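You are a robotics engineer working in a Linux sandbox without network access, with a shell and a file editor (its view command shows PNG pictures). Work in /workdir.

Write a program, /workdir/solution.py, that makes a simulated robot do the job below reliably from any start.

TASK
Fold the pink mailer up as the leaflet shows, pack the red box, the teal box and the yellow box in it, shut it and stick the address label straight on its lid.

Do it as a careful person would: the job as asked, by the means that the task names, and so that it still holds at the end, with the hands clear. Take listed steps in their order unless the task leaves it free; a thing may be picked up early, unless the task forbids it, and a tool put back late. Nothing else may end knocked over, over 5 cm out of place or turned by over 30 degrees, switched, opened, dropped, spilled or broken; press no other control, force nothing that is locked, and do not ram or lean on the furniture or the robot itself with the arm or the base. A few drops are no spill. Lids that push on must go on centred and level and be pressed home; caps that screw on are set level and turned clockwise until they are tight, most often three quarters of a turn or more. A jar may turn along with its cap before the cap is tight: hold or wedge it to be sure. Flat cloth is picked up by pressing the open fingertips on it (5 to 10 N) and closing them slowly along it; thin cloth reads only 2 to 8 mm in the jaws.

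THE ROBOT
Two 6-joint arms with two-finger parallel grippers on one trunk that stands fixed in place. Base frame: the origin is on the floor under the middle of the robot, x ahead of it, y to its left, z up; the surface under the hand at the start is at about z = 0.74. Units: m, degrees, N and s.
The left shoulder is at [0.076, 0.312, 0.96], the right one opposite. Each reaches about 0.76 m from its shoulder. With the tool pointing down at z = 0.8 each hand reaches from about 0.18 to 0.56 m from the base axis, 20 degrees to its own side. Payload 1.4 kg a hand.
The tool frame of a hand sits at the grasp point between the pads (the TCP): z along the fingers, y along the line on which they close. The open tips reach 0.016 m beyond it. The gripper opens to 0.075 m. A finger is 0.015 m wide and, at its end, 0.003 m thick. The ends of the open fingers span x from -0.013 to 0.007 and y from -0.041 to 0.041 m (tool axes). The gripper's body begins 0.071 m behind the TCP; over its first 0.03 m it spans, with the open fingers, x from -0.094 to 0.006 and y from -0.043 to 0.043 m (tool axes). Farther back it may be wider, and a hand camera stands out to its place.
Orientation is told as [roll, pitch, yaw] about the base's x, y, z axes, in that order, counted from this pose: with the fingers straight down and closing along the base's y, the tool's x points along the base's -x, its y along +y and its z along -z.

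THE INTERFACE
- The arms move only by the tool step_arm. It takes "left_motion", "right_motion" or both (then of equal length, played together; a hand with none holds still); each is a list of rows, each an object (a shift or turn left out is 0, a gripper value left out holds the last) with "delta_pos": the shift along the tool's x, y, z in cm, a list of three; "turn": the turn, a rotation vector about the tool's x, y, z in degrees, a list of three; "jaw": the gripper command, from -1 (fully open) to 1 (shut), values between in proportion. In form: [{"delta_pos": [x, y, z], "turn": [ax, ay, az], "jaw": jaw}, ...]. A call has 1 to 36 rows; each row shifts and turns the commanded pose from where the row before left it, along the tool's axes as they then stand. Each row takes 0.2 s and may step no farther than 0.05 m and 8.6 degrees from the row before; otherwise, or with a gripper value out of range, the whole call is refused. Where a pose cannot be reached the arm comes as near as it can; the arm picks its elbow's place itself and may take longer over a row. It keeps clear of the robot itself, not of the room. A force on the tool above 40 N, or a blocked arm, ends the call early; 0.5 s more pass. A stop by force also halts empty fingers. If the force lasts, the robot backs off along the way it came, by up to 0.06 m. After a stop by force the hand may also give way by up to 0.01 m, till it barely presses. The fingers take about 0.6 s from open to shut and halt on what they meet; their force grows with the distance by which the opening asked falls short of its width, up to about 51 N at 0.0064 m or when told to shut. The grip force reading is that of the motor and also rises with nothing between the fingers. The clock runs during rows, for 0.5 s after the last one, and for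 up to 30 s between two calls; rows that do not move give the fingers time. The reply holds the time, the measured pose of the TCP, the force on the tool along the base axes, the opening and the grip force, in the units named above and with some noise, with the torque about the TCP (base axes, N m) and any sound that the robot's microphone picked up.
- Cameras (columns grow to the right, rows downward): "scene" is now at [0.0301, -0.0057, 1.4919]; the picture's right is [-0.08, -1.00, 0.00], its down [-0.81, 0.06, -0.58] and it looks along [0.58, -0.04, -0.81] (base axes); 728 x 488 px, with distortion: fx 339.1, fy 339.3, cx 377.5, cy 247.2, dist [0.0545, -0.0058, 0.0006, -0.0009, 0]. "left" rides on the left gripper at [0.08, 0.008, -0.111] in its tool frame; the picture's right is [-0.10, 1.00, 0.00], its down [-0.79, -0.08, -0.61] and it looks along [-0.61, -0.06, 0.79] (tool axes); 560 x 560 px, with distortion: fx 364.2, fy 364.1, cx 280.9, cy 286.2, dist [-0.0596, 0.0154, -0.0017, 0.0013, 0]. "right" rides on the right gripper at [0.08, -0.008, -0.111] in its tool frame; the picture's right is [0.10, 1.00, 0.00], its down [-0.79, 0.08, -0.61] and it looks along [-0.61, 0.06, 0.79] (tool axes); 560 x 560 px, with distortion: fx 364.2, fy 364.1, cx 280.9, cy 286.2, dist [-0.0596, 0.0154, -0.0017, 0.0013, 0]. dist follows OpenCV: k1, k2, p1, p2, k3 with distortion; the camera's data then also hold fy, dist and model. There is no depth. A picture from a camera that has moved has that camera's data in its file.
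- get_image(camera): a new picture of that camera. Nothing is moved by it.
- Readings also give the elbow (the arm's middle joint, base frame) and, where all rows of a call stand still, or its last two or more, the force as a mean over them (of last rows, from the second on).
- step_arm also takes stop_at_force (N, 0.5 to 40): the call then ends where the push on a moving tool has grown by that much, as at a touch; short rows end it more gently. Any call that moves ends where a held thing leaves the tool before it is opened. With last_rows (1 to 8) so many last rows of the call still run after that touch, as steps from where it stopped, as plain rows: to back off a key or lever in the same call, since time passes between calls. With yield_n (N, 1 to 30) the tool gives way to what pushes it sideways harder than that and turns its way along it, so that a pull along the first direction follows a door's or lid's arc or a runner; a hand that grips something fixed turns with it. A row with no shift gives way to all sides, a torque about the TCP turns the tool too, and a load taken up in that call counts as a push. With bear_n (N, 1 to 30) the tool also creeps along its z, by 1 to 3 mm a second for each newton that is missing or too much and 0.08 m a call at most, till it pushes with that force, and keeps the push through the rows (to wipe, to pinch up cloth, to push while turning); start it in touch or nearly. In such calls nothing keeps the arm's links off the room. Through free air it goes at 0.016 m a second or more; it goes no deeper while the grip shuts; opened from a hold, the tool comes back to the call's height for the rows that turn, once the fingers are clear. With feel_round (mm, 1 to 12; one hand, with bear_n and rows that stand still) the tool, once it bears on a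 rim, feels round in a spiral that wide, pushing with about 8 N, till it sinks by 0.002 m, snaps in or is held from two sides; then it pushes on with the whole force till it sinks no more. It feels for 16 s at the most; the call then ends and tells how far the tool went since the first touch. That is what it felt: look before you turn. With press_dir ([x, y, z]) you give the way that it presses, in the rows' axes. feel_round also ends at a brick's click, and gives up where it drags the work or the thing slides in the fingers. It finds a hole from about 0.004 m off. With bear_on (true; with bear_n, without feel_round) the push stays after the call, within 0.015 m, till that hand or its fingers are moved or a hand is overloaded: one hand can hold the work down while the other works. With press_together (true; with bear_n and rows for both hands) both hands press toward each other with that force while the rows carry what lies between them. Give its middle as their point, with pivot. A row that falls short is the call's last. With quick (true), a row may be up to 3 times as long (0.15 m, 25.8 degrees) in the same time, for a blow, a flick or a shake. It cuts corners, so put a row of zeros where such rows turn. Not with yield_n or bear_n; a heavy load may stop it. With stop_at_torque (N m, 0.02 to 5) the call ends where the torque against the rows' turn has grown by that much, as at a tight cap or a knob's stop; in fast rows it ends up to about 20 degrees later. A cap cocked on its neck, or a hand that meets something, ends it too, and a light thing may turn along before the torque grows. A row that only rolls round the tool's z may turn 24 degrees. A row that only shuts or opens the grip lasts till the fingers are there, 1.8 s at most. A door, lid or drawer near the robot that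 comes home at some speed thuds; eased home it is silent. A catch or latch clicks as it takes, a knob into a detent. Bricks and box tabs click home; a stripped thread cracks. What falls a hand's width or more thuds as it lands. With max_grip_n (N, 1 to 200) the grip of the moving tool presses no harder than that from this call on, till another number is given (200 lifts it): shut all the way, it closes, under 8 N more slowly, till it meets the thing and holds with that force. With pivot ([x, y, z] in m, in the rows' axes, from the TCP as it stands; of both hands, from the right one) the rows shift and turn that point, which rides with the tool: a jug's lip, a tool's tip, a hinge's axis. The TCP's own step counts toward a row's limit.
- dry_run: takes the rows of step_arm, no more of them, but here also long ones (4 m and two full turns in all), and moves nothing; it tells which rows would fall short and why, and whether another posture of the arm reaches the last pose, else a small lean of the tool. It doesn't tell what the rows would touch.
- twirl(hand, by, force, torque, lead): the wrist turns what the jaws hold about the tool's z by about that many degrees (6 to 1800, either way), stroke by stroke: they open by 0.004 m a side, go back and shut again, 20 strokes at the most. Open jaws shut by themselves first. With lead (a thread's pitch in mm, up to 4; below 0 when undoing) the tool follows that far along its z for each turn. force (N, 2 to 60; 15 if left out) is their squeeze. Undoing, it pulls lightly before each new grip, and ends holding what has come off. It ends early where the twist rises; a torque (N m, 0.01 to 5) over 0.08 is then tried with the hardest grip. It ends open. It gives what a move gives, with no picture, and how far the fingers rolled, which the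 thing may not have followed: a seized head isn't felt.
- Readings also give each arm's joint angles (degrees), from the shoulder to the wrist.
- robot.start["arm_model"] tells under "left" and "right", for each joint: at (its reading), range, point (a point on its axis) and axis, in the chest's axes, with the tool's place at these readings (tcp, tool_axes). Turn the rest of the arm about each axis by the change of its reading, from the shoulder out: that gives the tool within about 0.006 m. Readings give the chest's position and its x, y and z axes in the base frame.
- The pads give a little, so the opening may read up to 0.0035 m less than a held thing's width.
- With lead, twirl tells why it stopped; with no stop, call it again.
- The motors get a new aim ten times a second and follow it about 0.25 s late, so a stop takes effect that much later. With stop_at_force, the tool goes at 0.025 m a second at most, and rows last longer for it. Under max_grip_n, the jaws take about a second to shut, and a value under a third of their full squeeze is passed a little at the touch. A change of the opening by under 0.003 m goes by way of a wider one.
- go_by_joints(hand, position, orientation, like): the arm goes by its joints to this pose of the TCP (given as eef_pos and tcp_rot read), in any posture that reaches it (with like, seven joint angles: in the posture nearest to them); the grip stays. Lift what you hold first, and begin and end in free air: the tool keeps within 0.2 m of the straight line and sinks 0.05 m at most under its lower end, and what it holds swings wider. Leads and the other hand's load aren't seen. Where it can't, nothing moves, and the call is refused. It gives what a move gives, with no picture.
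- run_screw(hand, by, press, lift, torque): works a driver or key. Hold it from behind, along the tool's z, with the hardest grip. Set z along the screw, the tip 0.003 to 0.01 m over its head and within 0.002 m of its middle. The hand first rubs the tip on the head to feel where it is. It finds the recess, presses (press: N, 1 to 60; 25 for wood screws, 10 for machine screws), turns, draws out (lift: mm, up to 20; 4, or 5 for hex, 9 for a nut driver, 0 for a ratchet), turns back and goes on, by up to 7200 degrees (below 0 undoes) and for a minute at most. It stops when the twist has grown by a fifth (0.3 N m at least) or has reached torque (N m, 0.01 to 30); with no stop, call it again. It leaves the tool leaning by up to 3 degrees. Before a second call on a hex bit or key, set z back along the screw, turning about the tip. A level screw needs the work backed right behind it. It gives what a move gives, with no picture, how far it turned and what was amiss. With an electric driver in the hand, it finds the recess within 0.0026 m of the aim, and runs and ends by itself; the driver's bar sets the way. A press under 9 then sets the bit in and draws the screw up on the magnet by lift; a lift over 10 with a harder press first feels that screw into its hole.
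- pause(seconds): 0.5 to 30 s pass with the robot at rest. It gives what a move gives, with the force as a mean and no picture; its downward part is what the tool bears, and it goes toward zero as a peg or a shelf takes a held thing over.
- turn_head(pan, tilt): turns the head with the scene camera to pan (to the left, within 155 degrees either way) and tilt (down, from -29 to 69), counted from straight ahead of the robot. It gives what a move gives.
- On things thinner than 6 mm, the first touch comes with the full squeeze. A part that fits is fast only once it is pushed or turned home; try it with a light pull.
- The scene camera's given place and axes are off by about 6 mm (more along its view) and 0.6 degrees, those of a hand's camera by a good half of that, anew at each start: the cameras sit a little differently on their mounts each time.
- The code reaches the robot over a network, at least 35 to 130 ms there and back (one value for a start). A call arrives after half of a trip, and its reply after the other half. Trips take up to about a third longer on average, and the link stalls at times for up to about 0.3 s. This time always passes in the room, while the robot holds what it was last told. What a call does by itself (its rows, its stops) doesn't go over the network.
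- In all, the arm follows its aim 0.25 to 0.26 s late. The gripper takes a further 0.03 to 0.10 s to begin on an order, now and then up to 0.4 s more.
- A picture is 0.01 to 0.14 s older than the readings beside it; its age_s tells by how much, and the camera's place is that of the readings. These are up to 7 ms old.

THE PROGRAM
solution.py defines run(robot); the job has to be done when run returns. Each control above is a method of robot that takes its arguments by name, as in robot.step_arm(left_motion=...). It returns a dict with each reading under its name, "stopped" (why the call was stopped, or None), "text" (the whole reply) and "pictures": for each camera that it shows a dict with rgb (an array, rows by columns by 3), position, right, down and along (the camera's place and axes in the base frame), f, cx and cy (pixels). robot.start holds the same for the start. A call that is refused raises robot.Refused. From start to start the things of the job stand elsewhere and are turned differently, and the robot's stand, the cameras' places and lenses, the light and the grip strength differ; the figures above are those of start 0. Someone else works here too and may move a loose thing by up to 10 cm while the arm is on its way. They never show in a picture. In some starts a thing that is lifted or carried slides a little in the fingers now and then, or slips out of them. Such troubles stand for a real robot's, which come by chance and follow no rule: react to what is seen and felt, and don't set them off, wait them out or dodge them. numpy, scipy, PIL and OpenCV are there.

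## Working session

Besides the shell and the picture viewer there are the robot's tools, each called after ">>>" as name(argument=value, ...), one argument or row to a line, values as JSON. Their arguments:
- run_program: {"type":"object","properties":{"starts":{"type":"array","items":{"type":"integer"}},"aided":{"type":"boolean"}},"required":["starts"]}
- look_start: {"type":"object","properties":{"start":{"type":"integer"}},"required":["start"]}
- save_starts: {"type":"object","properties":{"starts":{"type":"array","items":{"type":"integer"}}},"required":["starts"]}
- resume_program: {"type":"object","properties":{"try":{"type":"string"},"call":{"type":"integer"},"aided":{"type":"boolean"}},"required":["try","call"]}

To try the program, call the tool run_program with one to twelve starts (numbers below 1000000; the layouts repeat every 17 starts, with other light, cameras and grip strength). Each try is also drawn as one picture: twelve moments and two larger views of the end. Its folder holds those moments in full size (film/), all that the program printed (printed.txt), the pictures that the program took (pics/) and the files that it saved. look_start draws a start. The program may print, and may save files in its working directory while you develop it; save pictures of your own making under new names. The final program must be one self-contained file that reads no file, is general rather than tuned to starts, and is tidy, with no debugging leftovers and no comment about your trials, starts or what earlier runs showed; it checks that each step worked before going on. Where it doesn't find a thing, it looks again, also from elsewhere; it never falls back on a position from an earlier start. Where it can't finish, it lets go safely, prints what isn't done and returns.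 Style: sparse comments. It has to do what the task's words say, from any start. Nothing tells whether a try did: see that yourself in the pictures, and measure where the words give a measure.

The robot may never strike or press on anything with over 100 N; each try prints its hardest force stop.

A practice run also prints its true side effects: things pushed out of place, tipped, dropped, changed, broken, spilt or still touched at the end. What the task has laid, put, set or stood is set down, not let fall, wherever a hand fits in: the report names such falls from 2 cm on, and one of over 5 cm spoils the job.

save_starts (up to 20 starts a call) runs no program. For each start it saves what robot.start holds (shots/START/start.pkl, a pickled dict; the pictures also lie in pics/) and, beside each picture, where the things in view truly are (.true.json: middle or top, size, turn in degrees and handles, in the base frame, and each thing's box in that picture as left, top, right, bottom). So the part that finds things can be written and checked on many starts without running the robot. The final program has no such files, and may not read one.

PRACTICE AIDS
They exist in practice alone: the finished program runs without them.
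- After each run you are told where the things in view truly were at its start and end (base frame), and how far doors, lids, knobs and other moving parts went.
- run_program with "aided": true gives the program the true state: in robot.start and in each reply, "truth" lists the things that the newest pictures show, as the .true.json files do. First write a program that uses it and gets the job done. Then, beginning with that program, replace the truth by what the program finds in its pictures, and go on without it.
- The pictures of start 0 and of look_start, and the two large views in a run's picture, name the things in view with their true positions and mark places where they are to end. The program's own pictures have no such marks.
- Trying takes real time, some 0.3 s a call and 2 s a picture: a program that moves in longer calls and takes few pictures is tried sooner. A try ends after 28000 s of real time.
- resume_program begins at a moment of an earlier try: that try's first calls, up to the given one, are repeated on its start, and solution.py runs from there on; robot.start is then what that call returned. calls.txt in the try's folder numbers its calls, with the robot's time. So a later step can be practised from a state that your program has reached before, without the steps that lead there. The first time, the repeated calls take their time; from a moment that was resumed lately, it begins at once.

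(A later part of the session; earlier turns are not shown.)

>>> run_program(
  starts=[0,1,2,3,4,5,6,7],
  aided=true,
)

```text
start 0: the program ran to its end; ended at 121 s after 81 calls; force stops 1, the hardest at 40 N; side effects: gift mailer front is still touched; picture: runs/084_start0/film.png
truly, at the start (base frame, m): pink mailer middle [0.481, -0.059, 0.741], turned -115.0 degrees; red box middle [0.594, 0.277, 0.759], turned -89.0 degrees; pink mailer inside top [0.485, -0.061, 0.742], turned -115.0 degrees; teal box middle [0.509, 0.276, 0.76], turned -89.0 degrees; yellow box middle [0.424, 0.275, 0.759], turned -89.0 degrees; address label middle [0.445, -0.393, 0.815], turned -78.0 degrees; pink mailer right front ear middle [0.356, -0.125, 0.741], turned to -0.0 degrees (shut 90.0, open 0.0); pink mailer front wall middle [0.403, -0.022, 0.741], turned to 0.0 degrees (shut 90.0, open 0.0); pink mailer right outer wall middle [0.429, -0.169, 0.741], turned to -0.0 degrees (shut 90.0, open 0.0); pink mailer right wall top middle [0.415, -0.2, 0.741], turned to 0.0 degrees (shut 90.0, open 0.0); pink mailer right inner wall middle [0.401, -0.229, 0.741], turned to 0.0 degrees (shut 90.0, open 0.0); pink mailer right back ear middle [0.51, -0.198, 0.741], turned to 0.0 degrees (shut 90.0, open 0.0); pink mailer left front ear middle [0.452, 0.08, 0.741], turned to -0.0 degrees (shut 90.0, open 0.0); pink mailer back wall middle [0.56, -0.096, 0.741], turned to -0.0 degrees (shut 90.0, open 0.0); pink mailer left outer wall middle [0.533, 0.051, 0.741], turned to -0.0 degrees (shut 90.0, open 0.0); pink mailer left wall top middle [0.548, 0.081, 0.741], turned to 0.0 degrees (shut 90.0, open 0.0)
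truly, at the end (base frame, m): pink mailer middle [0.453, -0.074, 0.741], turned -119.0 degrees; red box middle [0.594, 0.277, 0.759], turned -89.0 degrees; pink mailer inside top [0.456, -0.076, 0.742], turned -119.0 degrees; teal box middle [0.509, 0.276, 0.76], turned -89.0 degrees; yellow box middle [0.424, 0.275, 0.759], turned -89.0 degrees; address label middle [0.445, -0.393, 0.815], turned -78.0 degrees; pink mailer front wall middle [0.38, -0.033, 0.753], turned to 23.8 degrees (shut 90.0, open 0.0); pink mailer right front ear middle [0.326, -0.132, 0.753], turned to 0.1 degrees (shut 90.0, open 0.0); pink mailer right outer wall middle [0.394, -0.18, 0.741], turned to 0.1 degrees (shut 90.0, open 0.0); pink mailer right wall top middle [0.378, -0.21, 0.741], turned to -0.5 degrees (shut 90.0, open 0.0); pink mailer left front ear middle [0.435, 0.065, 0.753], turned to 0.0 degrees (shut 90.0, open 0.0); pink mailer right inner wall middle [0.362, -0.238, 0.741], turned to 0.5 degrees (shut 90.0, open 0.0); pink mailer back wall middle [0.529, -0.116, 0.741], turned to -0.0 degrees (shut 90.0, open 0.0); pink mailer left outer wall middle [0.512, 0.033, 0.741], turned to 0.1 degrees (shut 90.0, open 0.0); pink mailer right back ear middle [0.473, -0.214, 0.741], turned to 0.1 degrees (shut 90.0, open 0.0); pink mailer left wall top middle [0.528, 0.062, 0.741], turned to -0.2 degrees (shut 90.0, open 0.0)
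truly, parts that move: pink mailer right front ear turns from 90 (shut) to 0 (open) degrees: -0 at the start, -0 to 0.1 on the way, 0.1 at the end; pink mailer front wall turns from 90 (shut) to 0 (open) degrees: 0 at the start, 0 to 52.4 on the way, 23.8 at the end; pink mailer right outer wall turns from 90 (shut) to 0 (open) degrees: -0 at the start, -0 to 0.2 on the way, 0.1 at the end; pink mailer right wall top turns from 90 (shut) to 0 (open) degrees: 0 at the start, -0.6 to 0 on the way, -0.5 at the end; pink mailer right inner wall turns from 90 (shut) to 0 (open) degrees: 0 at the start, 0 to 0.6 on the way, 0.5 at the end; pink mailer right back ear turns from 90 (shut) to 0 (open) degrees: 0 at the start, 0 to 0.1 on the way, 0.1 at the end; pink mailer left front ear turns from 90 (shut) to 0 (open) degrees: -0 at the start, -0 to 0.1 on the way, 0 at the end; pink mailer back wall turns from 90 (shut) to 0 (open) degrees: -0 at the start, -0.1 to -0 on the way, -0 at the end
TROUBLE front_wall stopped in row 1 (right hand): the force on the tool passed its limit at 40 N (the readings are from after the stop); the commanded pose is now the measured one

start 1: the program ran to its end; ended at 77 s after 55 calls; force stops 0; side effects: none; picture: runs/084_start1/film.png
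truly, at the start (base frame, m): pink mailer middle [0.379, -0.101, 0.741], turned -126.0 degrees; red box middle [0.489, 0.211, 0.759], turned -87.0 degrees; pink mailer inside top [0.382, -0.103, 0.742], turned -126.0 degrees; teal box middle [0.404, 0.207, 0.76], turned -87.0 degrees; yellow box middle [0.319, 0.203, 0.759], turned -87.0 degrees; address label middle [0.387, -0.503, 0.815], turned -103.0 degrees; pink mailer right outer wall middle [0.306, -0.199, 0.741], turned to -0.0 degrees (shut 90.0, open 0.0); pink mailer right back ear middle [0.38, -0.242, 0.741], turned to 0.0 degrees (shut 90.0, open 0.0); pink mailer right wall top middle [0.286, -0.225, 0.741], turned to 0.0 degrees (shut 90.0, open 0.0); pink mailer back wall middle [0.449, -0.152, 0.741], turned to -0.0 degrees (shut 90.0, open 0.0); pink mailer right inner wall middle [0.267, -0.252, 0.741], turned to 0.0 degrees (shut 90.0, open 0.0); pink mailer right front ear middle [0.243, -0.141, 0.741], turned to -0.0 degrees (shut 90.0, open 0.0); pink mailer front wall middle [0.309, -0.049, 0.741], turned to 0.0 degrees (shut 90.0, open 0.0); purple gift board middle [0.404, 0.207, 0.745], turned -87.0 degrees; pink mailer right lid wing middle [0.456, -0.289, 0.741], turned to 0.0 degrees (shut 90.0, open 0.0); pink mailer left front ear middle [0.377, 0.041, 0.741], turned to -0.0 degrees (shut 90.0, open 0.0)
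truly, at the end (base frame, m): pink mailer middle [0.376, -0.1, 0.741], turned -126.0 degrees; red box middle [0.489, 0.211, 0.759], turned -87.0 degrees; pink mailer inside top [0.38, -0.102, 0.742], turned -126.0 degrees; teal box middle [0.404, 0.207, 0.76], turned -87.0 degrees; yellow box middle [0.319, 0.203, 0.759], turned -87.0 degrees; address label middle [0.387, -0.503, 0.815], turned -103.0 degrees; pink mailer front wall middle [0.307, -0.049, 0.748], turned to 12.8 degrees (shut 90.0, open 0.0); pink mailer left front ear middle [0.375, 0.042, 0.748], turned to 0.0 degrees (shut 90.0, open 0.0); pink mailer left outer wall middle [0.448, -0.001, 0.741], turned to 0.0 degrees (shut 90.0, open 0.0); pink mailer left wall top middle [0.468, 0.026, 0.741], turned to -0.0 degrees (shut 90.0, open 0.0); pink mailer right front ear middle [0.241, -0.141, 0.748], turned to 0.0 degrees (shut 90.0, open 0.0); pink mailer left inner wall middle [0.487, 0.052, 0.741], turned to -0.0 degrees (shut 90.0, open 0.0); pink mailer back wall middle [0.447, -0.151, 0.741], turned to -0.0 degrees (shut 90.0, open 0.0); pink mailer left back ear middle [0.512, -0.058, 0.741], turned to 0.0 degrees (shut 90.0, open 0.0); purple gift board middle [0.404, 0.207, 0.745], turned -87.0 degrees; pink mailer right outer wall middle [0.304, -0.198, 0.741], turned to 0.0 degrees (shut 90.0, open 0.0)
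truly, parts that move: pink mailer right outer wall turns from 90 (shut) to 0 (open) degrees: -0 at the start, -0 to -0 on the way, 0 at the end; pink mailer right back ear turns from 90 (shut) to 0 (open) degrees: 0 at the start, 0 to 0 on the way, 0 at the end; pink mailer right wall top turns from 90 (shut) to 0 (open) degrees: 0 at the start, 0 to 0 on the way, -0 at the end; pink mailer back wall turns from 90 (shut) to 0 (open) degrees: -0 at the start, -0.1 to -0 on the way, -0 at the end; pink mailer right inner wall turns from 90 (shut) to 0 (open) degrees: 0 at the start, 0 to 0 on the way, 0 at the end; pink mailer right front ear turns from 90 (shut) to 0 (open) degrees: -0 at the start, -0 to -0 on the way, 0 at the end; pink mailer front wall turns from 90 (shut) to 0 (open) degrees: 0 at the start, 0 to 37.2 on the way, 12.8 at the end; pink mailer right lid wing turns from 90 (shut) to 0 (open) degrees: 0 at the start, 0 to 0 on the way, 0 at the end
TROUBLE front_wall a pose was out of reach

start 2: the program ran to its end; ended at 239 s after 152 calls; force stops 0; side effects: none; picture: runs/084_start2/film.png
truly, at the start (base frame, m): pink mailer middle [0.495, 0.086, 0.741], turned 170.0 degrees; red box middle [0.375, 0.336, 0.759], turned 79.0 degrees; pink mailer inside top [0.495, 0.083, 0.742], turned 170.0 degrees; teal box middle [0.458, 0.32, 0.76], turned 79.0 degrees; yellow box middle [0.541, 0.303, 0.759], turned 79.0 degrees; address label middle [0.432, -0.351, 0.815], turned -75.0 degrees; purple gift board middle [0.458, 0.32, 0.745], turned 79.0 degrees; pink mailer right front ear middle [0.399, 0.191, 0.741], turned to -0.0 degrees (shut 90.0, open 0.0); pink mailer right lid wing middle [0.36, -0.066, 0.741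], turned to 0.0 degrees (shut 90.0, open 0.0); pink mailer right back ear middle [0.369, 0.023, 0.741], turned to 0.0 degrees (shut 90.0, open 0.0); pink mailer right inner wall middle [0.31, 0.12, 0.741], turned to 0.0 degrees (shut 90.0, open 0.0); pink mailer right wall top middle [0.343, 0.114, 0.741], turned to 0.0 degrees (shut 90.0, open 0.0); pink mailer right outer wall middle [0.375, 0.108, 0.741], turned to -0.0 degrees (shut 90.0, open 0.0); pink mailer front wall middle [0.511, 0.172, 0.741], turned to 0.0 degrees (shut 90.0, open 0.0); pink mailer lid middle [0.465, -0.084, 0.741], turned to 0.0 degrees (shut 90.0, open 0.0); pink mailer tuck flap middle [0.45, -0.165, 0.741], turned to -0.0 degrees (shut 90.0, open 0.0)
truly, at the end (base frame, m): pink mailer middle [0.479, 0.063, 0.741], turned 168.0 degrees; red box middle [0.375, 0.336, 0.759], turned 79.0 degrees; pink mailer inside top [0.478, 0.059, 0.742], turned 168.0 degrees; teal box middle [0.458, 0.32, 0.76], turned 79.0 degrees; yellow box middle [0.541, 0.303, 0.759], turned 79.0 degrees; address label middle [0.432, -0.351, 0.815], turned -75.0 degrees; pink mailer right front ear middle [0.381, 0.148, 0.77], turned to 0.1 degrees (shut 90.0, open 0.0); purple gift board middle [0.458, 0.32, 0.745], turned 79.0 degrees; pink mailer right inner wall middle [0.295, 0.102, 0.741], turned to 0.0 degrees (shut 90.0, open 0.0); pink mailer right wall top middle [0.327, 0.095, 0.741], turned to -0.0 degrees (shut 90.0, open 0.0); pink mailer right outer wall middle [0.359, 0.088, 0.741], turned to 0.0 degrees (shut 90.0, open 0.0); label feeder middle [0.474, -0.34, 0.777], turned -75.0 degrees; pink mailer front wall middle [0.492, 0.125, 0.771], turned to 76.0 degrees (shut 90.0, open 0.0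); pink mailer right back ear middle [0.351, 0.003, 0.741], turned to 0.1 degrees (shut 90.0, open 0.0); pink mailer tuck flap middle [0.427, -0.185, 0.75], turned to 19.2 degrees (shut 90.0, open 0.0)
truly, parts that move: pink mailer right front ear turns from 90 (shut) to 0 (open) degrees: -0 at the start, -13.2 to 0.1 on the way, 0.1 at the end; pink mailer right lid wing turns from 90 (shut) to 0 (open) degrees: 0 at the start, 0 to 0.3 on the way, 0.3 at the end; pink mailer right back ear turns from 90 (shut) to 0 (open) degrees: 0 at the start, 0 to 0.1 on the way, 0.1 at the end; pink mailer right inner wall turns from 90 (shut) to 0 (open) degrees: 0 at the start, 0 to 0.2 on the way, 0 at the end; pink mailer right wall top turns from 90 (shut) to 0 (open) degrees: 0 at the start, -0.1 to 0 on the way, -0 at the end; pink mailer right outer wall turns from 90 (shut) to 0 (open) degrees: -0 at the start, -0.1 to 0.2 on the way, 0 at the end; pink mailer front wall turns from 90 (shut) to 0 (open) degrees: 0 at the start, 0 to 144.8 on the way, 76 at the end; pink mailer lid turns from 90 (shut) to 0 (open) degrees: 0 at the start, -0.1 to 0.1 on the way, -0 at the end
TROUBLE back_wall the mailer could not be brought within reach

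start 3: the program ran to its end; ended at 105 s after 70 calls; force stops 0; side effects: none; picture: runs/084_start3/film.png
truly, at the start (base frame, m): pink mailer middle [0.494, -0.256, 0.741], turned 24.0 degrees; red box middle [0.354, 0.074, 0.759], turned 111.0 degrees; pink mailer inside top [0.493, -0.252, 0.742], turned 24.0 degrees; teal box middle [0.433, 0.105, 0.76], turned 111.0 degrees; yellow box middle [0.512, 0.136, 0.759], turned 111.0 degrees; address label middle [0.422, -0.557, 0.815], turned -69.0 degrees; pink mailer left inner wall middle [0.322, -0.332, 0.741], turned to 0.0 degrees (shut 90.0, open 0.0); pink mailer left wall top middle [0.352, -0.319, 0.741], turned to 0.0 degrees (shut 90.0, open 0.0); pink mailer left outer wall middle [0.383, -0.305, 0.741], turned to -0.0 degrees (shut 90.0, open 0.0); pink mailer left back ear middle [0.356, -0.224, 0.741], turned to 0.0 degrees (shut 90.0, open 0.0); pink mailer left front ear middle [0.425, -0.38, 0.741], turned to -0.0 degrees (shut 90.0, open 0.0); pink mailer left lid wing middle [0.327, -0.139, 0.741], turned to 0.0 degrees (shut 90.0, open 0.0); pink mailer back wall middle [0.459, -0.176, 0.741], turned to -0.0 degrees (shut 90.0, open 0.0); pink mailer tuck flap middle [0.391, -0.022, 0.741], turned to -0.0 degrees (shut 90.0, open 0.0); pink mailer front wall middle [0.529, -0.335, 0.741], turned to 0.0 degrees (shut 90.0, open 0.0); purple gift board middle [0.433, 0.105, 0.745], turned 111.0 degrees
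truly, at the end (base frame, m): pink mailer middle [0.467, -0.254, 0.741], turned -7.0 degrees; red box middle [0.354, 0.074, 0.759], turned 111.0 degrees; yellow box middle [0.512, 0.136, 0.759], turned 111.0 degrees; address label middle [0.422, -0.557, 0.815], turned -69.0 degrees; pink mailer right outer wall middle [0.588, -0.27, 0.741], turned to 0.0 degrees (shut 90.0, open 0.0); pink mailer right wall top middle [0.621, -0.274, 0.741], turned to -0.1 degrees (shut 90.0, open 0.0); pink mailer left inner wall middle [0.28, -0.23, 0.741], turned to -0.0 degrees (shut 90.0, open 0.0); pink mailer left wall top middle [0.313, -0.234, 0.741], turned to -0.1 degrees (shut 90.0, open 0.0); pink mailer right front ear middle [0.568, -0.353, 0.746], turned to 0.1 degrees (shut 90.0, open 0.0); pink mailer right inner wall middle [0.653, -0.278, 0.741], turned to -0.0 degrees (shut 90.0, open 0.0); pink mailer left outer wall middle [0.346, -0.238, 0.741], turned to 0.0 degrees (shut 90.0, open 0.0); pink mailer left back ear middle [0.365, -0.155, 0.742], turned to 0.0 degrees (shut 90.0, open 0.0); pink mailer right back ear middle [0.59, -0.184, 0.742], turned to 0.0 degrees (shut 90.0, open 0.0); pink mailer front wall middle [0.456, -0.339, 0.746], turned to 9.3 degrees (shut 90.0, open 0.0); pink mailer left front ear middle [0.344, -0.324, 0.746], turned to 0.1 degrees (shut 90.0, open 0.0); pink mailer back wall middle [0.478, -0.168, 0.742], turned to -0.3 degrees (shut 90.0, open 0.0)
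truly, parts that move: pink mailer left inner wall turns from 90 (shut) to 0 (open) degrees: 0 at the start, 0 to 0 on the way, -0 at the end; pink mailer left wall top turns from 90 (shut) to 0 (open) degrees: 0 at the start, -0.1 to 0 on the way, -0.1 at the end; pink mailer left outer wall turns from 90 (shut) to 0 (open) degrees: -0 at the start, -0 to 0.1 on the way, 0 at the end; pink mailer left back ear turns from 90 (shut) to 0 (open) degrees: 0 at the start, 0 to 0 on the way, 0 at the end; pink mailer left front ear turns from 90 (shut) to 0 (open) degrees: -0 at the start, -0 to 0.1 on the way, 0.1 at the end; pink mailer left lid wing turns from 90 (shut) to 0 (open) degrees: 0 at the start, 0 to 0 on the way, 0 at the end; pink mailer back wall turns from 90 (shut) to 0 (open) degrees: -0 at the start, -0.3 to -0 on the way, -0.3 at the end; pink mailer tuck flap turns from 90 (shut) to 0 (open) degrees: -0 at the start, -0 to 1.5 on the way, 1.1 at the end
TROUBLE front_wall a pose was out of reach

start 4: the program ran to its end; ended at 145 s after 97 calls; force stops 0; side effects: none; picture: runs/084_start4/film.png
truly, at the start (base frame, m): pink mailer middle [0.356, -0.003, 0.741], turned -76.0 degrees; red box middle [0.379, 0.272, 0.76], turned 87.0 degrees; pink mailer inside top [0.36, -0.002, 0.742], turned -76.0 degrees; teal box middle [0.463, 0.267, 0.761], turned 87.0 degrees; yellow box middle [0.548, 0.262, 0.76], turned 87.0 degrees; address label middle [0.398, -0.38, 0.815], turned -82.0 degrees; pink mailer front wall middle [0.272, -0.023, 0.741], turned to -0.0 degrees (shut 90.0, open 0.0); pink mailer right front ear middle [0.301, -0.133, 0.741], turned to -0.0 degrees (shut 90.0, open 0.0); pink mailer right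 outer wall middle [0.386, -0.121, 0.741], turned to 0.0 degrees (shut 90.0, open 0.0); pink mailer right wall top middle [0.394, -0.154, 0.741], turned to -0.0 degrees (shut 90.0, open 0.0); pink mailer left front ear middle [0.246, 0.087, 0.741], turned to -0.0 degrees (shut 90.0, open 0.0); pink mailer right inner wall middle [0.401, -0.185, 0.741], turned to -0.0 degrees (shut 90.0, open 0.0); pink mailer left outer wall middle [0.327, 0.116, 0.741], turned to 0.1 degrees (shut 90.0, open 0.0); pink mailer back wall middle [0.441, 0.018, 0.741], turned to 0.1 degrees (shut 90.0, open 0.0); pink mailer right back ear middle [0.466, -0.092, 0.741], turned to 0.0 degrees (shut 90.0, open 0.0); pink mailer left wall top middle [0.319, 0.148, 0.741], turned to -0.1 degrees (shut 90.0, open 0.0)
truly, at the end (base frame, m): pink mailer middle [0.41, -0.014, 0.741], turned -62.0 degrees; red box middle [0.382, 0.26, 0.76], turned 90.0 degrees; pink mailer inside top [0.414, -0.012, 0.742], turned -62.0 degrees; teal box middle [0.467, 0.26, 0.761], turned 90.0 degrees; yellow box middle [0.551, 0.26, 0.76], turned 90.0 degrees; address label middle [0.398, -0.38, 0.815], turned -82.0 degrees; pink mailer left inner wall middle [0.323, 0.153, 0.741], turned to -0.0 degrees (shut 90.0, open 0.0); label feeder middle [0.44, -0.374, 0.777], turned -82.0 degrees; pink mailer left wall top middle [0.338, 0.124, 0.741], turned to -0.1 degrees (shut 90.0, open 0.0); purple gift board middle [0.466, 0.259, 0.746], turned 90.0 degrees; pink mailer left outer wall middle [0.354, 0.094, 0.741], turned to 0.0 degrees (shut 90.0, open 0.0); pink mailer left front ear middle [0.283, 0.047, 0.75], turned to 0.0 degrees (shut 90.0, open 0.0); pink mailer left back ear middle [0.433, 0.126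, 0.741], turned to 0.1 degrees (shut 90.0, open 0.0); pink mailer left lid wing middle [0.515, 0.16, 0.741], turned to -0.1 degrees (shut 90.0, open 0.0); teal display cloth middle [0.555, -0.585, 0.766], its own corners [[0.553, -0.573, 0.741], [0.633, -0.616, 0.741], [0.569, -0.609, 0.793], [0.448, -0.526, 0.741]], 19% lying open; yellow polishing cloth middle [0.54, 0.477, 0.757], its own corners [[0.442, 0.499, 0.741], [0.482, 0.48, 0.742], [0.617, 0.432, 0.741], [0.603, 0.562, 0.741]], 27% lying open
truly, parts that move: pink mailer front wall turns from 90 (shut) to 0 (open) degrees: -0 at the start, -0 to 45.9 on the way, 18.5 at the end; pink mailer right front ear turns from 90 (shut) to 0 (open) degrees: -0 at the start, -0 to -0 on the way, 0 at the end; pink mailer right outer wall turns from 90 (shut) to 0 (open) degrees: 0 at the start, -0.2 to 0.2 on the way, 0.2 at the end; pink mailer right wall top turns from 90 (shut) to 0 (open) degrees: -0 at the start, -0.1 to -0 on the way, -0.1 at the end; pink mailer left front ear turns from 90 (shut) to 0 (open) degrees: -0 at the start, -0 to -0 on the way, 0 at the end; pink mailer right inner wall turns from 90 (shut) to 0 (open) degrees: -0 at the start, -0.1 to 0.2 on the way, 0.1 at the end; pink mailer left outer wall turns from 90 (shut) to 0 (open) degrees: 0.1 at the start, -0 to 0.2 on the way, 0 at the end; pink mailer back wall turns from 90 (shut) to 0 (open) degrees: 0.1 at the start, -0 to 0.1 on the way, 0.1 at the end
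TROUBLE front_wall the mailer is out of sight or out of shape

start 5: the program ran to its end; ended at 124 s after 87 calls; force stops 0; side effects: gift mailer is still touched; gift mailer front is still touched; picture: runs/084_start5/film.png
truly, at the start (base frame, m): pink mailer middle [0.427, -0.176, 0.741], turned -110.0 degrees; red box middle [0.524, 0.158, 0.759], turned -91.0 degrees; pink mailer inside top [0.431, -0.178, 0.742], turned -110.0 degrees; teal box middle [0.439, 0.16, 0.76], turned -91.0 degrees; yellow box middle [0.354, 0.161, 0.759], turned -91.0 degrees; address label middle [0.467, -0.48, 0.815], turned -98.0 degrees; pink mailer right front ear middle [0.308, -0.253, 0.741], turned to -0.0 degrees (shut 90.0, open 0.0); pink mailer right outer wall middle [0.385, -0.291, 0.741], turned to -0.0 degrees (shut 90.0, open 0.0); pink mailer front wall middle [0.345, -0.147, 0.741], turned to 0.0 degrees (shut 90.0, open 0.0); pink mailer right wall top middle [0.374, -0.322, 0.741], turned to 0.0 degrees (shut 90.0, open 0.0); purple gift board middle [0.439, 0.16, 0.745], turned -91.0 degrees; pink mailer right inner wall middle [0.362, -0.353, 0.741], turned to 0.0 degrees (shut 90.0, open 0.0); pink mailer left front ear middle [0.385, -0.041, 0.741], turned to -0.0 degrees (shut 90.0, open 0.0); pink mailer right back ear middle [0.468, -0.312, 0.741], turned to 0.0 degrees (shut 90.0, open 0.0); pink mailer back wall middle [0.509, -0.206, 0.741], turned to -0.0 degrees (shut 90.0, open 0.0); pink mailer left inner wall middle [0.491, 0.0, 0.741], turned to 0.0 degrees (shut 90.0, open 0.0)
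truly, at the end (base frame, m): pink mailer middle [0.426, -0.166, 0.741], turned -110.0 degrees; red box middle [0.524, 0.158, 0.759], turned -91.0 degrees; pink mailer inside top [0.429, -0.167, 0.742], turned -110.0 degrees; yellow box middle [0.354, 0.161, 0.759], turned -91.0 degrees; address label middle [0.467, -0.48, 0.815], turned -98.0 degrees; pink mailer front wall middle [0.374, -0.147, 0.772], turned to 92.4 degrees (shut 90.0, open 0.0); pink mailer left front ear middle [0.413, -0.041, 0.77], turned to -0.0 degrees (shut 90.0, open 0.0); pink mailer back wall middle [0.507, -0.196, 0.741], turned to 0.0 degrees (shut 90.0, open 0.0); pink mailer right back ear middle [0.467, -0.301, 0.741], turned to 0.0 degrees (shut 90.0, open 0.0); pink mailer right outer wall middle [0.384, -0.281, 0.741], turned to 0.0 degrees (shut 90.0, open 0.0); pink mailer left outer wall middle [0.467, -0.051, 0.741], turned to 0.0 degrees (shut 90.0, open 0.0); pink mailer right wall top middle [0.373, -0.312, 0.741], turned to -0.1 degrees (shut 90.0, open 0.0); pink mailer right front ear middle [0.336, -0.254, 0.77], turned to 0.0 degrees (shut 90.0, open 0.0); pink mailer right inner wall middle [0.362, -0.343, 0.741], turned to 0.1 degrees (shut 90.0, open 0.0); pink mailer right lid wing middle [0.553, -0.325, 0.741], turned to 0.1 degrees (shut 90.0, open 0.0); pink mailer lid middle [0.588, -0.225, 0.741], turned to -0.0 degrees (shut 90.0, open 0.0)
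truly, parts that move: pink mailer right front ear turns from 90 (shut) to 0 (open) degrees: -0 at the start, -0 to -0 on the way, 0 at the end; pink mailer right outer wall turns from 90 (shut) to 0 (open) degrees: -0 at the start, -0 to 0.8 on the way, 0 at the end; pink mailer front wall turns from 90 (shut) to 0 (open) degrees: 0 at the start, 0 to 104.4 on the way, 92.4 at the end; pink mailer right wall top turns from 90 (shut) to 0 (open) degrees: 0 at the start, -0.1 to 0 on the way, -0.1 at the end; pink mailer right inner wall turns from 90 (shut) to 0 (open) degrees: 0 at the start, 0 to 0.2 on the way, 0.1 at the end; pink mailer left front ear turns from 90 (shut) to 0 (open) degrees: -0 at the start, -0 to -0 on the way, -0 at the end; pink mailer right back ear turns from 90 (shut) to 0 (open) degrees: 0 at the start, 0 to 0 on the way, 0 at the end; pink mailer back wall turns from 90 (shut) to 0 (open) degrees: -0 at the start, -0.1 to -0 on the way, 0 at the end
TROUBLE front_wall a pose was out of reach

start 6: the program ran to its end; ended at 327 s after 192 calls; force stops 0; side effects: none; picture: runs/084_start6/film.png
truly, at the start (base frame, m): pink mailer middle [0.328, -0.182, 0.741], turned -99.0 degrees; red box middle [0.485, 0.149, 0.759], turned 88.0 degrees; pink mailer inside top [0.332, -0.182, 0.742], turned -99.0 degrees; teal box middle [0.57, 0.146, 0.76], turned 88.0 degrees; yellow box middle [0.655, 0.144, 0.759], turned 88.0 degrees; address label middle [0.383, -0.497, 0.815], turned -77.0 degrees; pink mailer right outer wall middle [0.309, -0.302, 0.741], turned to -0.0 degrees (shut 90.0, open 0.0); pink mailer right back ear middle [0.395, -0.307, 0.741], turned to 0.0 degrees (shut 90.0, open 0.0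); pink mailer right wall top middle [0.304, -0.335, 0.741], turned to 0.0 degrees (shut 90.0, open 0.0); pink mailer back wall middle [0.414, -0.195, 0.741], turned to -0.0 degrees (shut 90.0, open 0.0); pink mailer right inner wall middle [0.299, -0.368, 0.741], turned to 0.0 degrees (shut 90.0, open 0.0); pink mailer right front ear middle [0.226, -0.28, 0.741], turned to -0.0 degrees (shut 90.0, open 0.0); pink mailer front wall middle [0.242, -0.168, 0.741], turned to 0.0 degrees (shut 90.0, open 0.0); pink mailer right lid wing middle [0.483, -0.313, 0.741], turned to 0.0 degrees (shut 90.0, open 0.0); pink mailer lid middle [0.499, -0.209, 0.741], turned to -0.0 degrees (shut 90.0, open 0.0); yellow polishing cloth middle [0.54, 0.377, 0.757], its own corners [[0.442, 0.399, 0.741], [0.482, 0.38, 0.742], [0.617, 0.332, 0.741], [0.603, 0.462, 0.741]], 27% lying open
truly, at the end (base frame, m): pink mailer middle [0.378, -0.143, 0.764], turned -90.0 degrees; red box middle [0.485, 0.149, 0.759], turned 88.0 degrees; pink mailer inside top [0.382, -0.143, 0.763], turned -90.0 degrees; teal box middle [0.57, 0.146, 0.76], turned 88.0 degrees; yellow box middle [0.655, 0.144, 0.759], turned 88.0 degrees; address label middle [0.383, -0.497, 0.815], turned -77.0 degrees; label feeder middle [0.425, -0.488, 0.777], turned -77.0 degrees; pink mailer right inner wall middle [0.379, -0.331, 0.764], turned to 0.1 degrees (shut 90.0, open 0.0); pink mailer right wall top middle [0.379, -0.298, 0.764], turned to 0.0 degrees (shut 90.0, open 0.0); pink mailer right front ear middle [0.357, -0.237, 0.81], turned to 76.3 degrees (shut 90.0, open 0.0); pink mailer right outer wall middle [0.378, -0.265, 0.764], turned to 0.3 degrees (shut 90.0, open 0.0); yellow polishing cloth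 middle [0.54, 0.377, 0.757], its own corners [[0.442, 0.399, 0.741], [0.482, 0.38, 0.742], [0.617, 0.332, 0.741], [0.603, 0.462, 0.741]], 27% lying open; pink mailer left inner wall middle [0.377, 0.045, 0.764], turned to 0.1 degrees (shut 90.0, open 0.0); pink mailer front wall middle [0.334, -0.143, 0.817], turned to 79.0 degrees (shut 90.0, open 0.0); pink mailer left wall top middle [0.377, 0.012, 0.764], turned to 0.0 degrees (shut 90.0, open 0.0); pink mailer right back ear middle [0.459, -0.252, 0.755], turned to 33.2 degrees (shut 90.0, open 0.0)
truly, parts that move: pink mailer right outer wall turns from 90 (shut) to 0 (open) degrees: -0 at the start, -0.1 to 1.2 on the way, 0.3 at the end; pink mailer right back ear turns from 90 (shut) to 0 (open) degrees: 0 at the start, 0 to 63.1 on the way, 33.2 at the end; pink mailer right wall top turns from 90 (shut) to 0 (open) degrees: 0 at the start, -0.2 to 0.1 on the way, 0 at the end; pink mailer back wall turns from 90 (shut) to 0 (open) degrees: -0 at the start, -0.3 to 109.7 on the way, 22.5 at the end; pink mailer right inner wall turns from 90 (shut) to 0 (open) degrees: 0 at the start, 0 to 0.2 on the way, 0.1 at the end; pink mailer right front ear turns from 90 (shut) to 0 (open) degrees: -0 at the start, -18.4 to 151.6 on the way, 76.3 at the end; pink mailer front wall turns from 90 (shut) to 0 (open) degrees: 0 at the start, 0 to 146.6 on the way, 79 at the end; pink mailer right lid wing turns from 90 (shut) to 0 (open) degrees: 0 at the start, 0 to 1.3 on the way, 1 at the end
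TROUBLE ears_r the mailer is out of sight or out of shape

start 7: the program ran to its end; ended at 188 s after 122 calls; force stops 0; side effects: none; picture: runs/084_start7/film.png
truly, at the start (base frame, m): pink mailer middle [0.344, -0.25, 0.741], turned -111.0 degrees; red box middle [0.529, 0.121, 0.759], turned -91.0 degrees; pink mailer inside top [0.348, -0.251, 0.742], turned -111.0 degrees; teal box middle [0.444, 0.123, 0.76], turned -91.0 degrees; yellow box middle [0.359, 0.125, 0.759], turned -91.0 degrees; address label middle [0.365, -0.507, 0.815], turned -122.0 degrees; pink mailer right outer wall middle [0.3, -0.364, 0.741], turned to -0.0 degrees (shut 90.0, open 0.0); pink mailer back wall middle [0.425, -0.281, 0.741], turned to -0.0 degrees (shut 90.0, open 0.0); pink mailer front wall middle [0.263, -0.219, 0.741], turned to 0.0 degrees (shut 90.0, open 0.0); pink mailer right back ear middle [0.383, -0.386, 0.741], turned to 0.0 degrees (shut 90.0, open 0.0); pink mailer right front ear middle [0.223, -0.325, 0.741], turned to -0.0 degrees (shut 90.0, open 0.0); pink mailer right wall top middle [0.288, -0.395, 0.741], turned to 0.0 degrees (shut 90.0, open 0.0); pink mailer right inner wall middle [0.276, -0.425, 0.741], turned to 0.0 degrees (shut 90.0, open 0.0); pink mailer left outer wall middle [0.388, -0.136, 0.741], turned to -0.0 degrees (shut 90.0, open 0.0); pink mailer left back ear middle [0.464, -0.175, 0.741], turned to 0.0 degrees (shut 90.0, open 0.0); pink mailer lid middle [0.505, -0.312, 0.741], turned to -0.0 degrees (shut 90.0, open 0.0)
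truly, at the end (base frame, m): pink mailer middle [0.331, -0.204, 0.741], turned -121.0 degrees; red box middle [0.529, 0.121, 0.759], turned -91.0 degrees; pink mailer inside top [0.334, -0.206, 0.742], turned -121.0 degrees; teal box middle [0.444, 0.123, 0.76], turned -91.0 degrees; yellow box middle [0.359, 0.125, 0.759], turned -91.0 degrees; address label middle [0.299, -0.475, 0.74], turned -111.0 degrees; pink mailer right inner wall middle [0.234, -0.365, 0.741], turned to -0.2 degrees (shut 90.0, open 0.0); pink mailer right wall top middle [0.251, -0.337, 0.741], turned to -0.2 degrees (shut 90.0, open 0.0); label feeder middle [0.402, -0.529, 0.777], turned -122.0 degrees; pink mailer right outer wall middle [0.268, -0.309, 0.741], turned to 0.2 degrees (shut 90.0, open 0.0); pink mailer right back ear middle [0.346, -0.345, 0.741], turned to 0.3 degrees (shut 90.0, open 0.0); pink mailer right front ear middle [0.205, -0.26, 0.759], turned to -0.1 degrees (shut 90.0, open 0.0); pink mailer right lid wing middle [0.426, -0.384, 0.741], turned to 0.2 degrees (shut 90.0, open 0.0); purple gift board middle [0.444, 0.123, 0.745], turned -91.0 degrees; yellow polishing cloth middle [0.54, 0.327, 0.757], its own corners [[0.442, 0.349, 0.741], [0.482, 0.33, 0.742], [0.617, 0.282, 0.741], [0.603, 0.412, 0.741]], 27% lying open; pink mailer back wall middle [0.406, -0.249, 0.741], turned to -0.0 degrees (shut 90.0, open 0.0)
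truly, parts that move: pink mailer right outer wall turns from 90 (shut) to 0 (open) degrees: -0 at the start, -0 to 0.4 on the way, 0.2 at the end; pink mailer back wall turns from 90 (shut) to 0 (open) degrees: -0 at the start, -0.1 to -0 on the way, -0 at the end; pink mailer front wall turns from 90 (shut) to 0 (open) degrees: 0 at the start, 0 to 77.6 on the way, 38.4 at the end; pink mailer right back ear turns from 90 (shut) to 0 (open) degrees: 0 at the start, 0 to 0.4 on the way, 0.3 at the end; pink mailer right front ear turns from 90 (shut) to 0 (open) degrees: -0 at the start, -0.1 to -0 on the way, -0.1 at the end; pink mailer right wall top turns from 90 (shut) to 0 (open) degrees: 0 at the start, -0.2 to 0 on the way, -0.2 at the end; pink mailer right inner wall turns from 90 (shut) to 0 (open) degrees: 0 at the start, -0.2 to 0.2 on the way, -0.2 at the end; pink mailer left outer wall turns from 90 (shut) to 0 (open) degrees: -0 at the start, -0 to 0.5 on the way, 0 at the end
TROUBLE front_wall the front panel could not be raised
```

```bash
cd /workdir; for s in 0 1 3; do echo "#### $s"; cut -c1-170 runs/084_start$s/log.txt; done
```

```text
#### 0
cal left 9
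cal right 9
== prepare: call 45 t 56.1 view 23 M481,-59,-25 
goal [455 -80 -30] -2.39 13.54 12
drag [-25 185 0] [-25 -185 0] 25
dragged  l c [-30 160 0] d [1 0 4] w 0 F [3 3 6] | M464,-73,-27 
   look 24 [12.1 2 2.7] 292 1
goal [455 -80 -30] 7.84 13.54 12
drag [-25 185 0] [-25 -185 0] 25
dragged  l c [-26 179 0] d [-3 2 4] w 0 F [2 2 6] | M460,-75,-29 
   look 25 [7.8 0 1] 295 1
   ways (np.int64(3), np.int64(0)) 10.53
   look 26 [-0.2 1.2 0.2] F1 55 0.86
squeeze  r c [-83 -45 -1] d [-2 3 -4] w 66.2 F [-3 -2 21] | M459,-75,-29 
rolled   r c [-51 -45 0] d [4 5 -6] w 50.9 F [-2 -2 15] | M460,-75,-29 FW14
left it  r c [-90 -42 61] d [0 0 0] w 74.6 F [2 3 0] | M460,-75,-29 FW14
   ways (np.int64(3), np.int64(0)) 10.4
   look 27 [3.4 5.7 0] F5 40 0.74
squeeze  r c [-83 -45 -1] d [-5 -3 -5] w 58.6 F [-1 1 25] | M458,-74,-29 FW14
rolled   r c [-58 -45 0] d [3 -2 -2] w 57 F [-3 -3 16] | M458,-74,-29 FW52
left it  r c [-96 -46 58] d [0 0 0] w 74.9 F [1 2 -1] | M455,-74,-29 FW22
   look 28 [-7.6 -6.6 -0.3] 245 0.83
   ways (np.int64(3), np.int64(0)) 11.87
   look 29 [2.1 5.2 0.2] F15 50 0.75
   >> ['stopped in row 1 (right hand): the force on the tool passed its limit at 40 N (the readings are from after the stop); the commanded pose is now the measured one']
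TROUBLE stopped in row 1 (right hand): the force on the tool passed its limit at 40 N (the readings are from after the stop); the commanded pose is now the measured one M
#### 1
cal left 9
cal right 9
== prepare: call 45 t 56.9 view 23 M379,-101,-36 
   ways (np.int64(7), np.int64(0)) 20.77
   look 24 [1.5 2.6 0.1] F1 75 0.97
squeeze  r c [-83 45 -1] d [-6 0 -2] w 59.3 F [-1 -1 25] | M377,-100,-36 
rolled   r c [-59 45 0] d [2 1 -1] w 58.5 F [-1 -1 17] | M377,-100,-36 FW37
left it  r c [-98 46 58] d [0 0 0] w 74.9 F [1 2 0] | M376,-100,-36 FW13
   ways (np.int64(5), np.int64(20)) 16.36
   >> ['left hand out of reach, approached as far as the arm can: row 9 (row 9: the arm would meet the other arm; short by 0.024 m and 4.0 degrees)']
TROUBLE a pose was out of reach M376,-100,-36 FW13
#### 3
cal left 9
cal right 9
== prepare: call 45 t 55.9 view 23 M494,-256,114 
   ways (np.int64(6), np.int64(0)) 31.9
   look 24 [2.2 1 0.2] F2 77 0.97
squeeze  r c [-83 45 -1] d [2 1 -3] w 72.3 F [-3 0 24] | M495,-256,114 
rolled   r c [-45 45 0] d [8 0 -6] w 53.3 F [1 -1 15] | M496,-257,114 FW4
left it  r c [-94 42 61] d [0 0 0] w 74.9 F [0 0 -1] | M496,-257,114 FW4
   ways (np.int64(6), np.int64(0)) 32.45
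   look 25 [1.6 -4.2 0] F5 56 0.82
squeeze  r c [-83 45 -1] d [-3 3 -4] w 61.9 F [-2 -2 25] | M497,-258,114 FW4
rolled   r c [-55 45 0] d [2 0 -2] w 58.2 F [0 -1 18] | M497,-258,114 FW41
left it  r c [-96 47 58] d [0 0 0] w 74.9 F [1 3 -1] | M496,-257,114 FW16
goal [455 -220 50] -29.36 14.99 12
drag [254 50 0] [-86 -50 0] 19
dragged  l c [216 -156 0] d [2 -9 -1] w 0 F [-1 0 1] | M470,-255,83/1 
   look 26 [-28 -3 16.7] 295 0.99
goal [440 -220 50] -5.07 16.22 12
drag [25 185 0] [-25 -122 0] 25
   >> ["left hand out of reach, approached as far as the arm can: row 22 (row 22: the arm would meet the robot's body; short by 0.021 m and 0.0 degrees)"]
TROUBLE a pose was out of reach M467,-254,83 FW9
```

```bash
cd /workdir; for s in 2 4 5 7; do echo "#### $s"; cut -c1-170 runs/084_start$s/log.txt | grep -v "^sweep\|^left it"; done
```

```text
#### 2
cal left 9
cal right 9
== prepare: call 45 t 56.5 view 23 M495,86,-100 
   ways (np.int64(1), np.int64(0)) 12.24
   look 24 [-1.8 -0.4 -0.2] F1 79 0.93
squeeze  l c [-83 -45 -1] d [-1 1 -2] w 67.4 F [-3 -2 24] | M496,88,-100 
rolled   l c [-50 -45 0] d [6 2 -5] w 51.9 F [2 1 19] | M496,87,-100 
   ways (np.int64(1), np.int64(0)) 12.3
   look 25 [2.4 3.8 0.1] F1 77 0.9
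squeeze  l c [-83 -45 -1] d [-4 0 -2] w 59 F [-2 0 27] | M496,90,-101 
rolled   l c [-58 -45 0] d [3 1 -2] w 53.5 F [1 1 19] | M496,90,-101 
   look 26 [-1.7 3 -0.1] 295 1
   ways (np.int64(1), np.int64(0)) 9.5
   look 27 [-1.4 1.9 0.1] F1 78 0.93
squeeze  l c [-83 -45 -1] d [-4 -2 -2] w 58.8 F [0 -1 26] | M495,95,-101 
rolled   l c [-58 -45 0] d [2 -2 0] w 58.7 F [-1 -1 20] | M495,95,-101 FW36
goal [470 60 -100] -2.25 15.1 12
drag [-25 -185 0] [254 50 0] 25
dragged  l c [10 -199 0] d [5 -2 2] w 0 F [-1 -1 1] | M481,71,-102 
   look 28 [7.5 8.8 -1.1] 292 1
   ways (np.int64(1), np.int64(20)) 15.1
press    r c [32 -55 0] d [3 -2 -4] w 0 F [0 -1 12] | M481,70,-102 FW11
   look 29 [2.2 5 -0.5] F17 42 0.69
insist   l c [-11 -40 18] d [-6 2 5] w 0 F [-3 0 6] | M481,70,-102 FW143 LFE-8 RFE-8
insist   l c [-11 -40 18] d [-6 2 4] w 0 F [-4 0 6] | M481,70,-102 FW145 LFE-13 RFE-13
back     l c [-106 -40 90] d [-3 1 -3] w 0 F [0 -2 -1] | M481,70,-102 FW76
   look 30 [-1.4 -4.8 0.4] LFE-7 RFE-13 242 0.83
== front_wall: call 98 t 150.2 view 30 M482,70,-102 FW76
goal [395 20 -100] 8.4 15.68 8
carry left [-58 -45 0] 1 (0, 0, 100, (90, 0, 0), 0.05) 25
   look 31 [-3 11.1 0.7] 104 0.53
   look 32 [0.1 -0.1 0] 241 0.83
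goal [395 20 -100] 8.4 15.68 8
carry left [-58 -45 0] 1 (0, 0, 100, (90, 0, 0), 0.05) 25
   look 33 [-4.4 9.1 -0.9] 54 0.44
   look 34 [0 0 0] 242 0.83
   ways (np.int64(2), np.int64(0)) 10.78
   look 35 [-1.1 -0.4 0.2] F-1 80 0.94
squeeze  r c [249 -35 -1] d [5 -1 -3] w 63 F [2 -1 24] | M481,68,-102 
rolled   r c [222 -35 0] d [-7 0 -7] w 48.3 F [0 -2 18] | M481,68,-102 TF8
   ways (np.int64(2), np.int64(0)) 11.1
   look 36 [0.6 -6 -0.3] F4 78 0.88
squeeze  r c [249 -35 -1] d [7 -2 -4] w 60.3 F [3 0 25] | M478,63,-102 TF8
rolled   r c [225 -35 0] d [-1 -2 -4] w 52.9 F [1 0 16] | M479,64,-102 TF45
== tuck_flap: call 122 t 194.6 view 36 M479,63,-102 TF19
goal [410 20 -100] -30.79 13.99 12
carry left [-58 -45 0] 1 (0, 0, 100, (90, 0, 0), 0.05) 25
   look 37 [-5.1 8.7 -0.9] F15 46 0.37
   look 38 [-2.1 -0.5 0.2] F16 243 0.84
goal [395 20 -100] -28.92 14 8
carry left [-58 -45 0] 1 (0, 0, 100, (90, 0, 0), 0.05) 25
   look 39 [-4.2 9.5 -1.1] F16 47 0.38
   look 40 [0 0 0] F16 243 0.84
goal [395 20 -100] -28.9 14 8
carry left [-58 -45 0] 1 (0, 0, 100, (90, 0, 0), 0.05) 25
   look 41 [-3.9 8.9 -1] F16 49 0.4
   look 42 [0.1 0 0] F16 242 0.83
goal [395 20 -100] -28.94 14 8
carry left [-58 -45 0] 1 (0, 0, 100, (90, 0, 0), 0.05) 25
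   look 43 [-4.4 9.4 -1.1] F16 48 0.38
   look 44 [-0.1 0.1 0] F17 243 0.84
goal [395 20 -100] -28.92 14 8
carry left [-58 -45 0] 1 (0, 0, 100, (90, 0, 0), 0.05) 25
   look 45 [-3.3 9.3 -1.1] F17 49 0.41
   look 46 [0 -0.1 0] F17 241 0.83
goal [395 20 -100] -28.9 14 8
carry left [-58 -45 0] 1 (0, 0, 100, (90, 0, 0), 0.05) 25
   look 47 [-2.9 9.1 -1.2] F17 51 0.41
   look 48 [0 0 0] F17 242 0.83
goal [395 20 -100] -28.88 14 8
carry left [-58 -45 0] 1 (0, 0, 100, (90, 0, 0), 0.05) 25
   look 49 [-3.7 9.3 -1.2] F17 45 0.36
   look 50 [0.1 0 0] F18 242 0.83
TROUBLE the mailer could not be brought within reach M479,63,-102 FW76 TF19
#### 4
cal left 9
cal right 9
== prepare: call 45 t 60.0 view 23 M356,-3,14 
   ways (np.int64(4), np.int64(0)) 9.2
   look 24 [0 -0.1 -0.1] F1 60 0.94
squeeze  l c [-83 45 -1] d [0 0 -2] w 71.3 F [-3 1 22] | M355,-3,14 
rolled   l c [-48 45 0] d [7 -2 -6] w 51.8 F [2 2 19] | M355,-3,14 FW3
   ways (np.int64(4), np.int64(0)) 9.21
   look 25 [-1.3 -0.4 -0.2] F3 61 0.94
squeeze  l c [-83 45 -1] d [-5 1 -2] w 62.1 F [-2 -2 26] | M354,-4,13 FW3
rolled   l c [-57 45 0] d [1 -1 -1] w 57.9 F [-1 1 18] | M354,-3,13 FW40
goal [395 -20 20] 0 14.23 12
drag [-25 185 0] [-25 -185 0] 25
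dragged  l c [-14 148 0] d [4 -5 0] w 0 F [-2 3 3] | M380,-17,18 
   look 26 [-15.9 10.3 -2.3] 288 0.98
goal [395 -20 20] 5.6 14.23 12
drag [-25 185 0] [-25 -185 0] 25
dragged  l c [-20 169 0] d [1 -2 0] w 0 F [-3 3 6] | M389,-22,20 
   look 27 [-7 6.2 -0.7] 285 0.98
   ways (np.int64(2), np.int64(16)) 10.83
press    l c [32 55 0] d [1 1 1] w 0 F [0 0 13] | M389,-22,20 FW15
   look 28 [-0.5 -0.4 0] F13 74 0.9
insist   r c [-11 -40 18] d [-75 -15 -20] w 0 F [-11 -3 7] | M410,-14,28 FW6
insist   r c [-11 -40 18] d [-75 -15 -21] w 0 F [-11 -3 11] | M410,-14,28 FW6
insist   r c [-11 -40 18] d [-74 -15 -21] w 0 F [-10 -3 12] | M410,-14,28 FW6
back     r c [-106 -40 90] d [4 1 0] w 0 F [1 -1 0] | M410,-14,28 FW18
   look 29 [22.7 8 7.7] LFE-24 RFE-41 219 0.65
   look 30 [22.7 8.1 7.7] LFE-24 RFE-41 219 0.65
TROUBLE the mailer is out of sight or out of shape M410,-14,28 
#### 5
cal left 9
cal right 9
== prepare: call 45 t 55.3 view 23 M427,-176,-20 
   ways (np.int64(3), np.int64(0)) 14.39
   look 24 [-0.4 0.1 0.1] F1 56 0.84
squeeze  r c [-83 -45 -1] d [-3 -1 -1] w 69.1 F [-2 -2 26] | M425,-176,-20 
rolled   r c [-51 -45 0] d [9 0 -4] w 51.1 F [-1 0 19] | M425,-175,-20 FW5
   ways (np.int64(3), np.int64(0)) 14.41
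   look 25 [-2.7 1 -0.4] F5 56 0.82
squeeze  r c [-83 -45 -1] d [-2 0 -1] w 69.5 F [-2 0 27] | M423,-175,-20 FW5
rolled   r c [-50 -45 0] d [2 1 -2] w 58 F [-1 0 18] | M428,-176,-20 FW39
goal [425 -160 -20] 3.79 15.12 12
drag [-25 185 0] [-25 -185 0] 25
dragged  l c [-31 199 0] d [-1 2 1] w 0 F [2 -3 2] | M426,-166,-20 
   look 26 [1.4 -5.2 0.3] 289 1
   ways (np.int64(4), np.int64(20)) 10.79
press    r c [32 -55 0] d [2 2 1] w 0 F [-1 -3 14] | M425,-166,-20 FW18
   look 27 [-0.9 -3 -0.2] F17 56 0.82
   >> ['left hand out of reach, approached as far as the arm can: row 2 (row 2: the arm would meet the other arm; short by 0.011 m and 0.0 degrees)']
   >> ['left hand out of reach, approached as far as the arm can: row 1 (row 1: the arm would meet the other arm; short by 0.007 m and 0.0 degrees)']
insist   l c [-12 40 18] d [-37 0 9] w 0 F [-2 -1 2] | M426,-166,-20 FW104
insist   l c [-12 40 18] d [-41 1 1] w 0 F [-5 1 2] | M426,-166,-20 FW100
insist   l c [-12 40 18] d [-44 2 -6] w 0 F [-2 0 1] | M426,-166,-20 FW93
   >> ['left hand out of reach, approached as far as the arm can: row 1 (row 1: the arm would meet the other arm; short by 0.015 m and 1.0 degrees)']
TROUBLE a pose was out of reach M426,-166,-20 
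#### 7
!! room left 0 None
cal left 8
cal right 9
== prepare: call 43 t 52.3 view 22 M344,-250,-21 
   ways (np.int64(7), np.int64(0)) 16.8
   look 23 [-0.3 1.9 0.1] F1 75 0.96
squeeze  r c [-83 45 -1] d [-6 -3 -1] w 64.4 F [-4 -1 23] | M341,-249,-21 
rolled   r c [-56 45 0] d [6 -1 -3] w 50.8 F [-1 -2 15] | M341,-248,-21 FW12
   ways (np.int64(7), np.int64(0)) 16.8
   look 24 [-2.5 1.1 0.1] F11 71 0.97
squeeze  r c [-83 45 -1] d [-5 0 -1] w 61.2 F [-2 0 23] | M339,-248,-21 FW12
rolled   r c [-58 45 0] d [1 1 0] w 56.9 F [-2 -1 20] | M339,-248,-21 FW50
   look 25 [-1.5 -1.4 0.3] 291 0.99
   ways (np.int64(7), np.int64(0)) 14
   look 26 [-1.6 1.3 0.2] F21 74 0.97
squeeze  r c [-83 45 -1] d [-7 -1 -1] w 55.8 F [-2 -1 25] | M334,-246,-20 FW22
rolled   r c [-62 45 0] d [3 0 1] w 54.4 F [-1 1 19] | M334,-246,-20 FW60
   ways (np.int64(7), np.int64(0)) 11.2
   look 27 [-4.3 2.6 0.2] F26 70 0.95
squeeze  r c [-83 45 -1] d [-2 0 -1] w 53.3 F [-1 0 25] | M327,-244,-20 FW38
rolled   r c [-58 45 0] d [4 0 0] w 51.1 F [-1 -2 18] | M327,-244,-20 FW75
   look 28 [-2.3 -1.8 0.2] 285 0.98
goal [365 -200 -40] 8.4 28.33 12
drag [-25 185 0] [25 -185 0] 25
dragged  l c [58 232 0] d [4 5 3] w 0 F [-6 0 8] | M357,-217,-33 
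   look 29 [-8.6 -10.8 6.9] 292 1
   ways (np.int64(7), np.int64(0)) 27.07
   look 30 [0.7 2.6 0] F33 69 0.92
squeeze  r c [-83 45 -1] d [-6 0 -1] w 52.6 F [-1 0 25] | M351,-212,-32 FW36
rolled   r c [-63 45 0] d [5 0 0] w 50.4 F [-2 -1 20] | M351,-212,-32 FW73
   ways (np.int64(7), np.int64(0)) 26.97
   look 31 [-8.3 4.6 0.8] F37 70 0.93
squeeze  r c [-83 45 -1] d [-1 1 -1] w 52.9 F [-1 0 25] | M342,-208,-32 FW42
rolled   r c [-58 45 0] d [5 1 0] w 51.1 F [-1 -1 20] | M342,-208,-32 FW78
   look 32 [-8.8 1.4 0.3] 282 0.97
   ways (np.int64(7), np.int64(0)) 19.6
   look 33 [1.7 1.9 -0.1] F39 68 0.94
squeeze  r c [-83 45 -1] d [-5 0 -1] w 52.6 F [-1 0 24] | M335,-204,-31 FW38
rolled   r c [-62 45 0] d [5 1 0] w 50.8 F [-1 -2 18] | M335,-204,-31 FW75
   ways (np.int64(7), np.int64(0)) 19.6
   look 34 [-5.4 3.7 -0.1] F39 70 0.96
squeeze  r c [-83 45 -1] d [-2 0 -1] w 52.9 F [0 0 24] | M330,-200,-31 FW41
rolled   r c [-59 45 0] d [5 0 0] w 51.1 F [-2 -2 18] | M330,-200,-31 FW77
   look 35 [-7.4 -1 0.9] 239 0.83
TROUBLE the front panel could not be raised M331,-204,-31 
```

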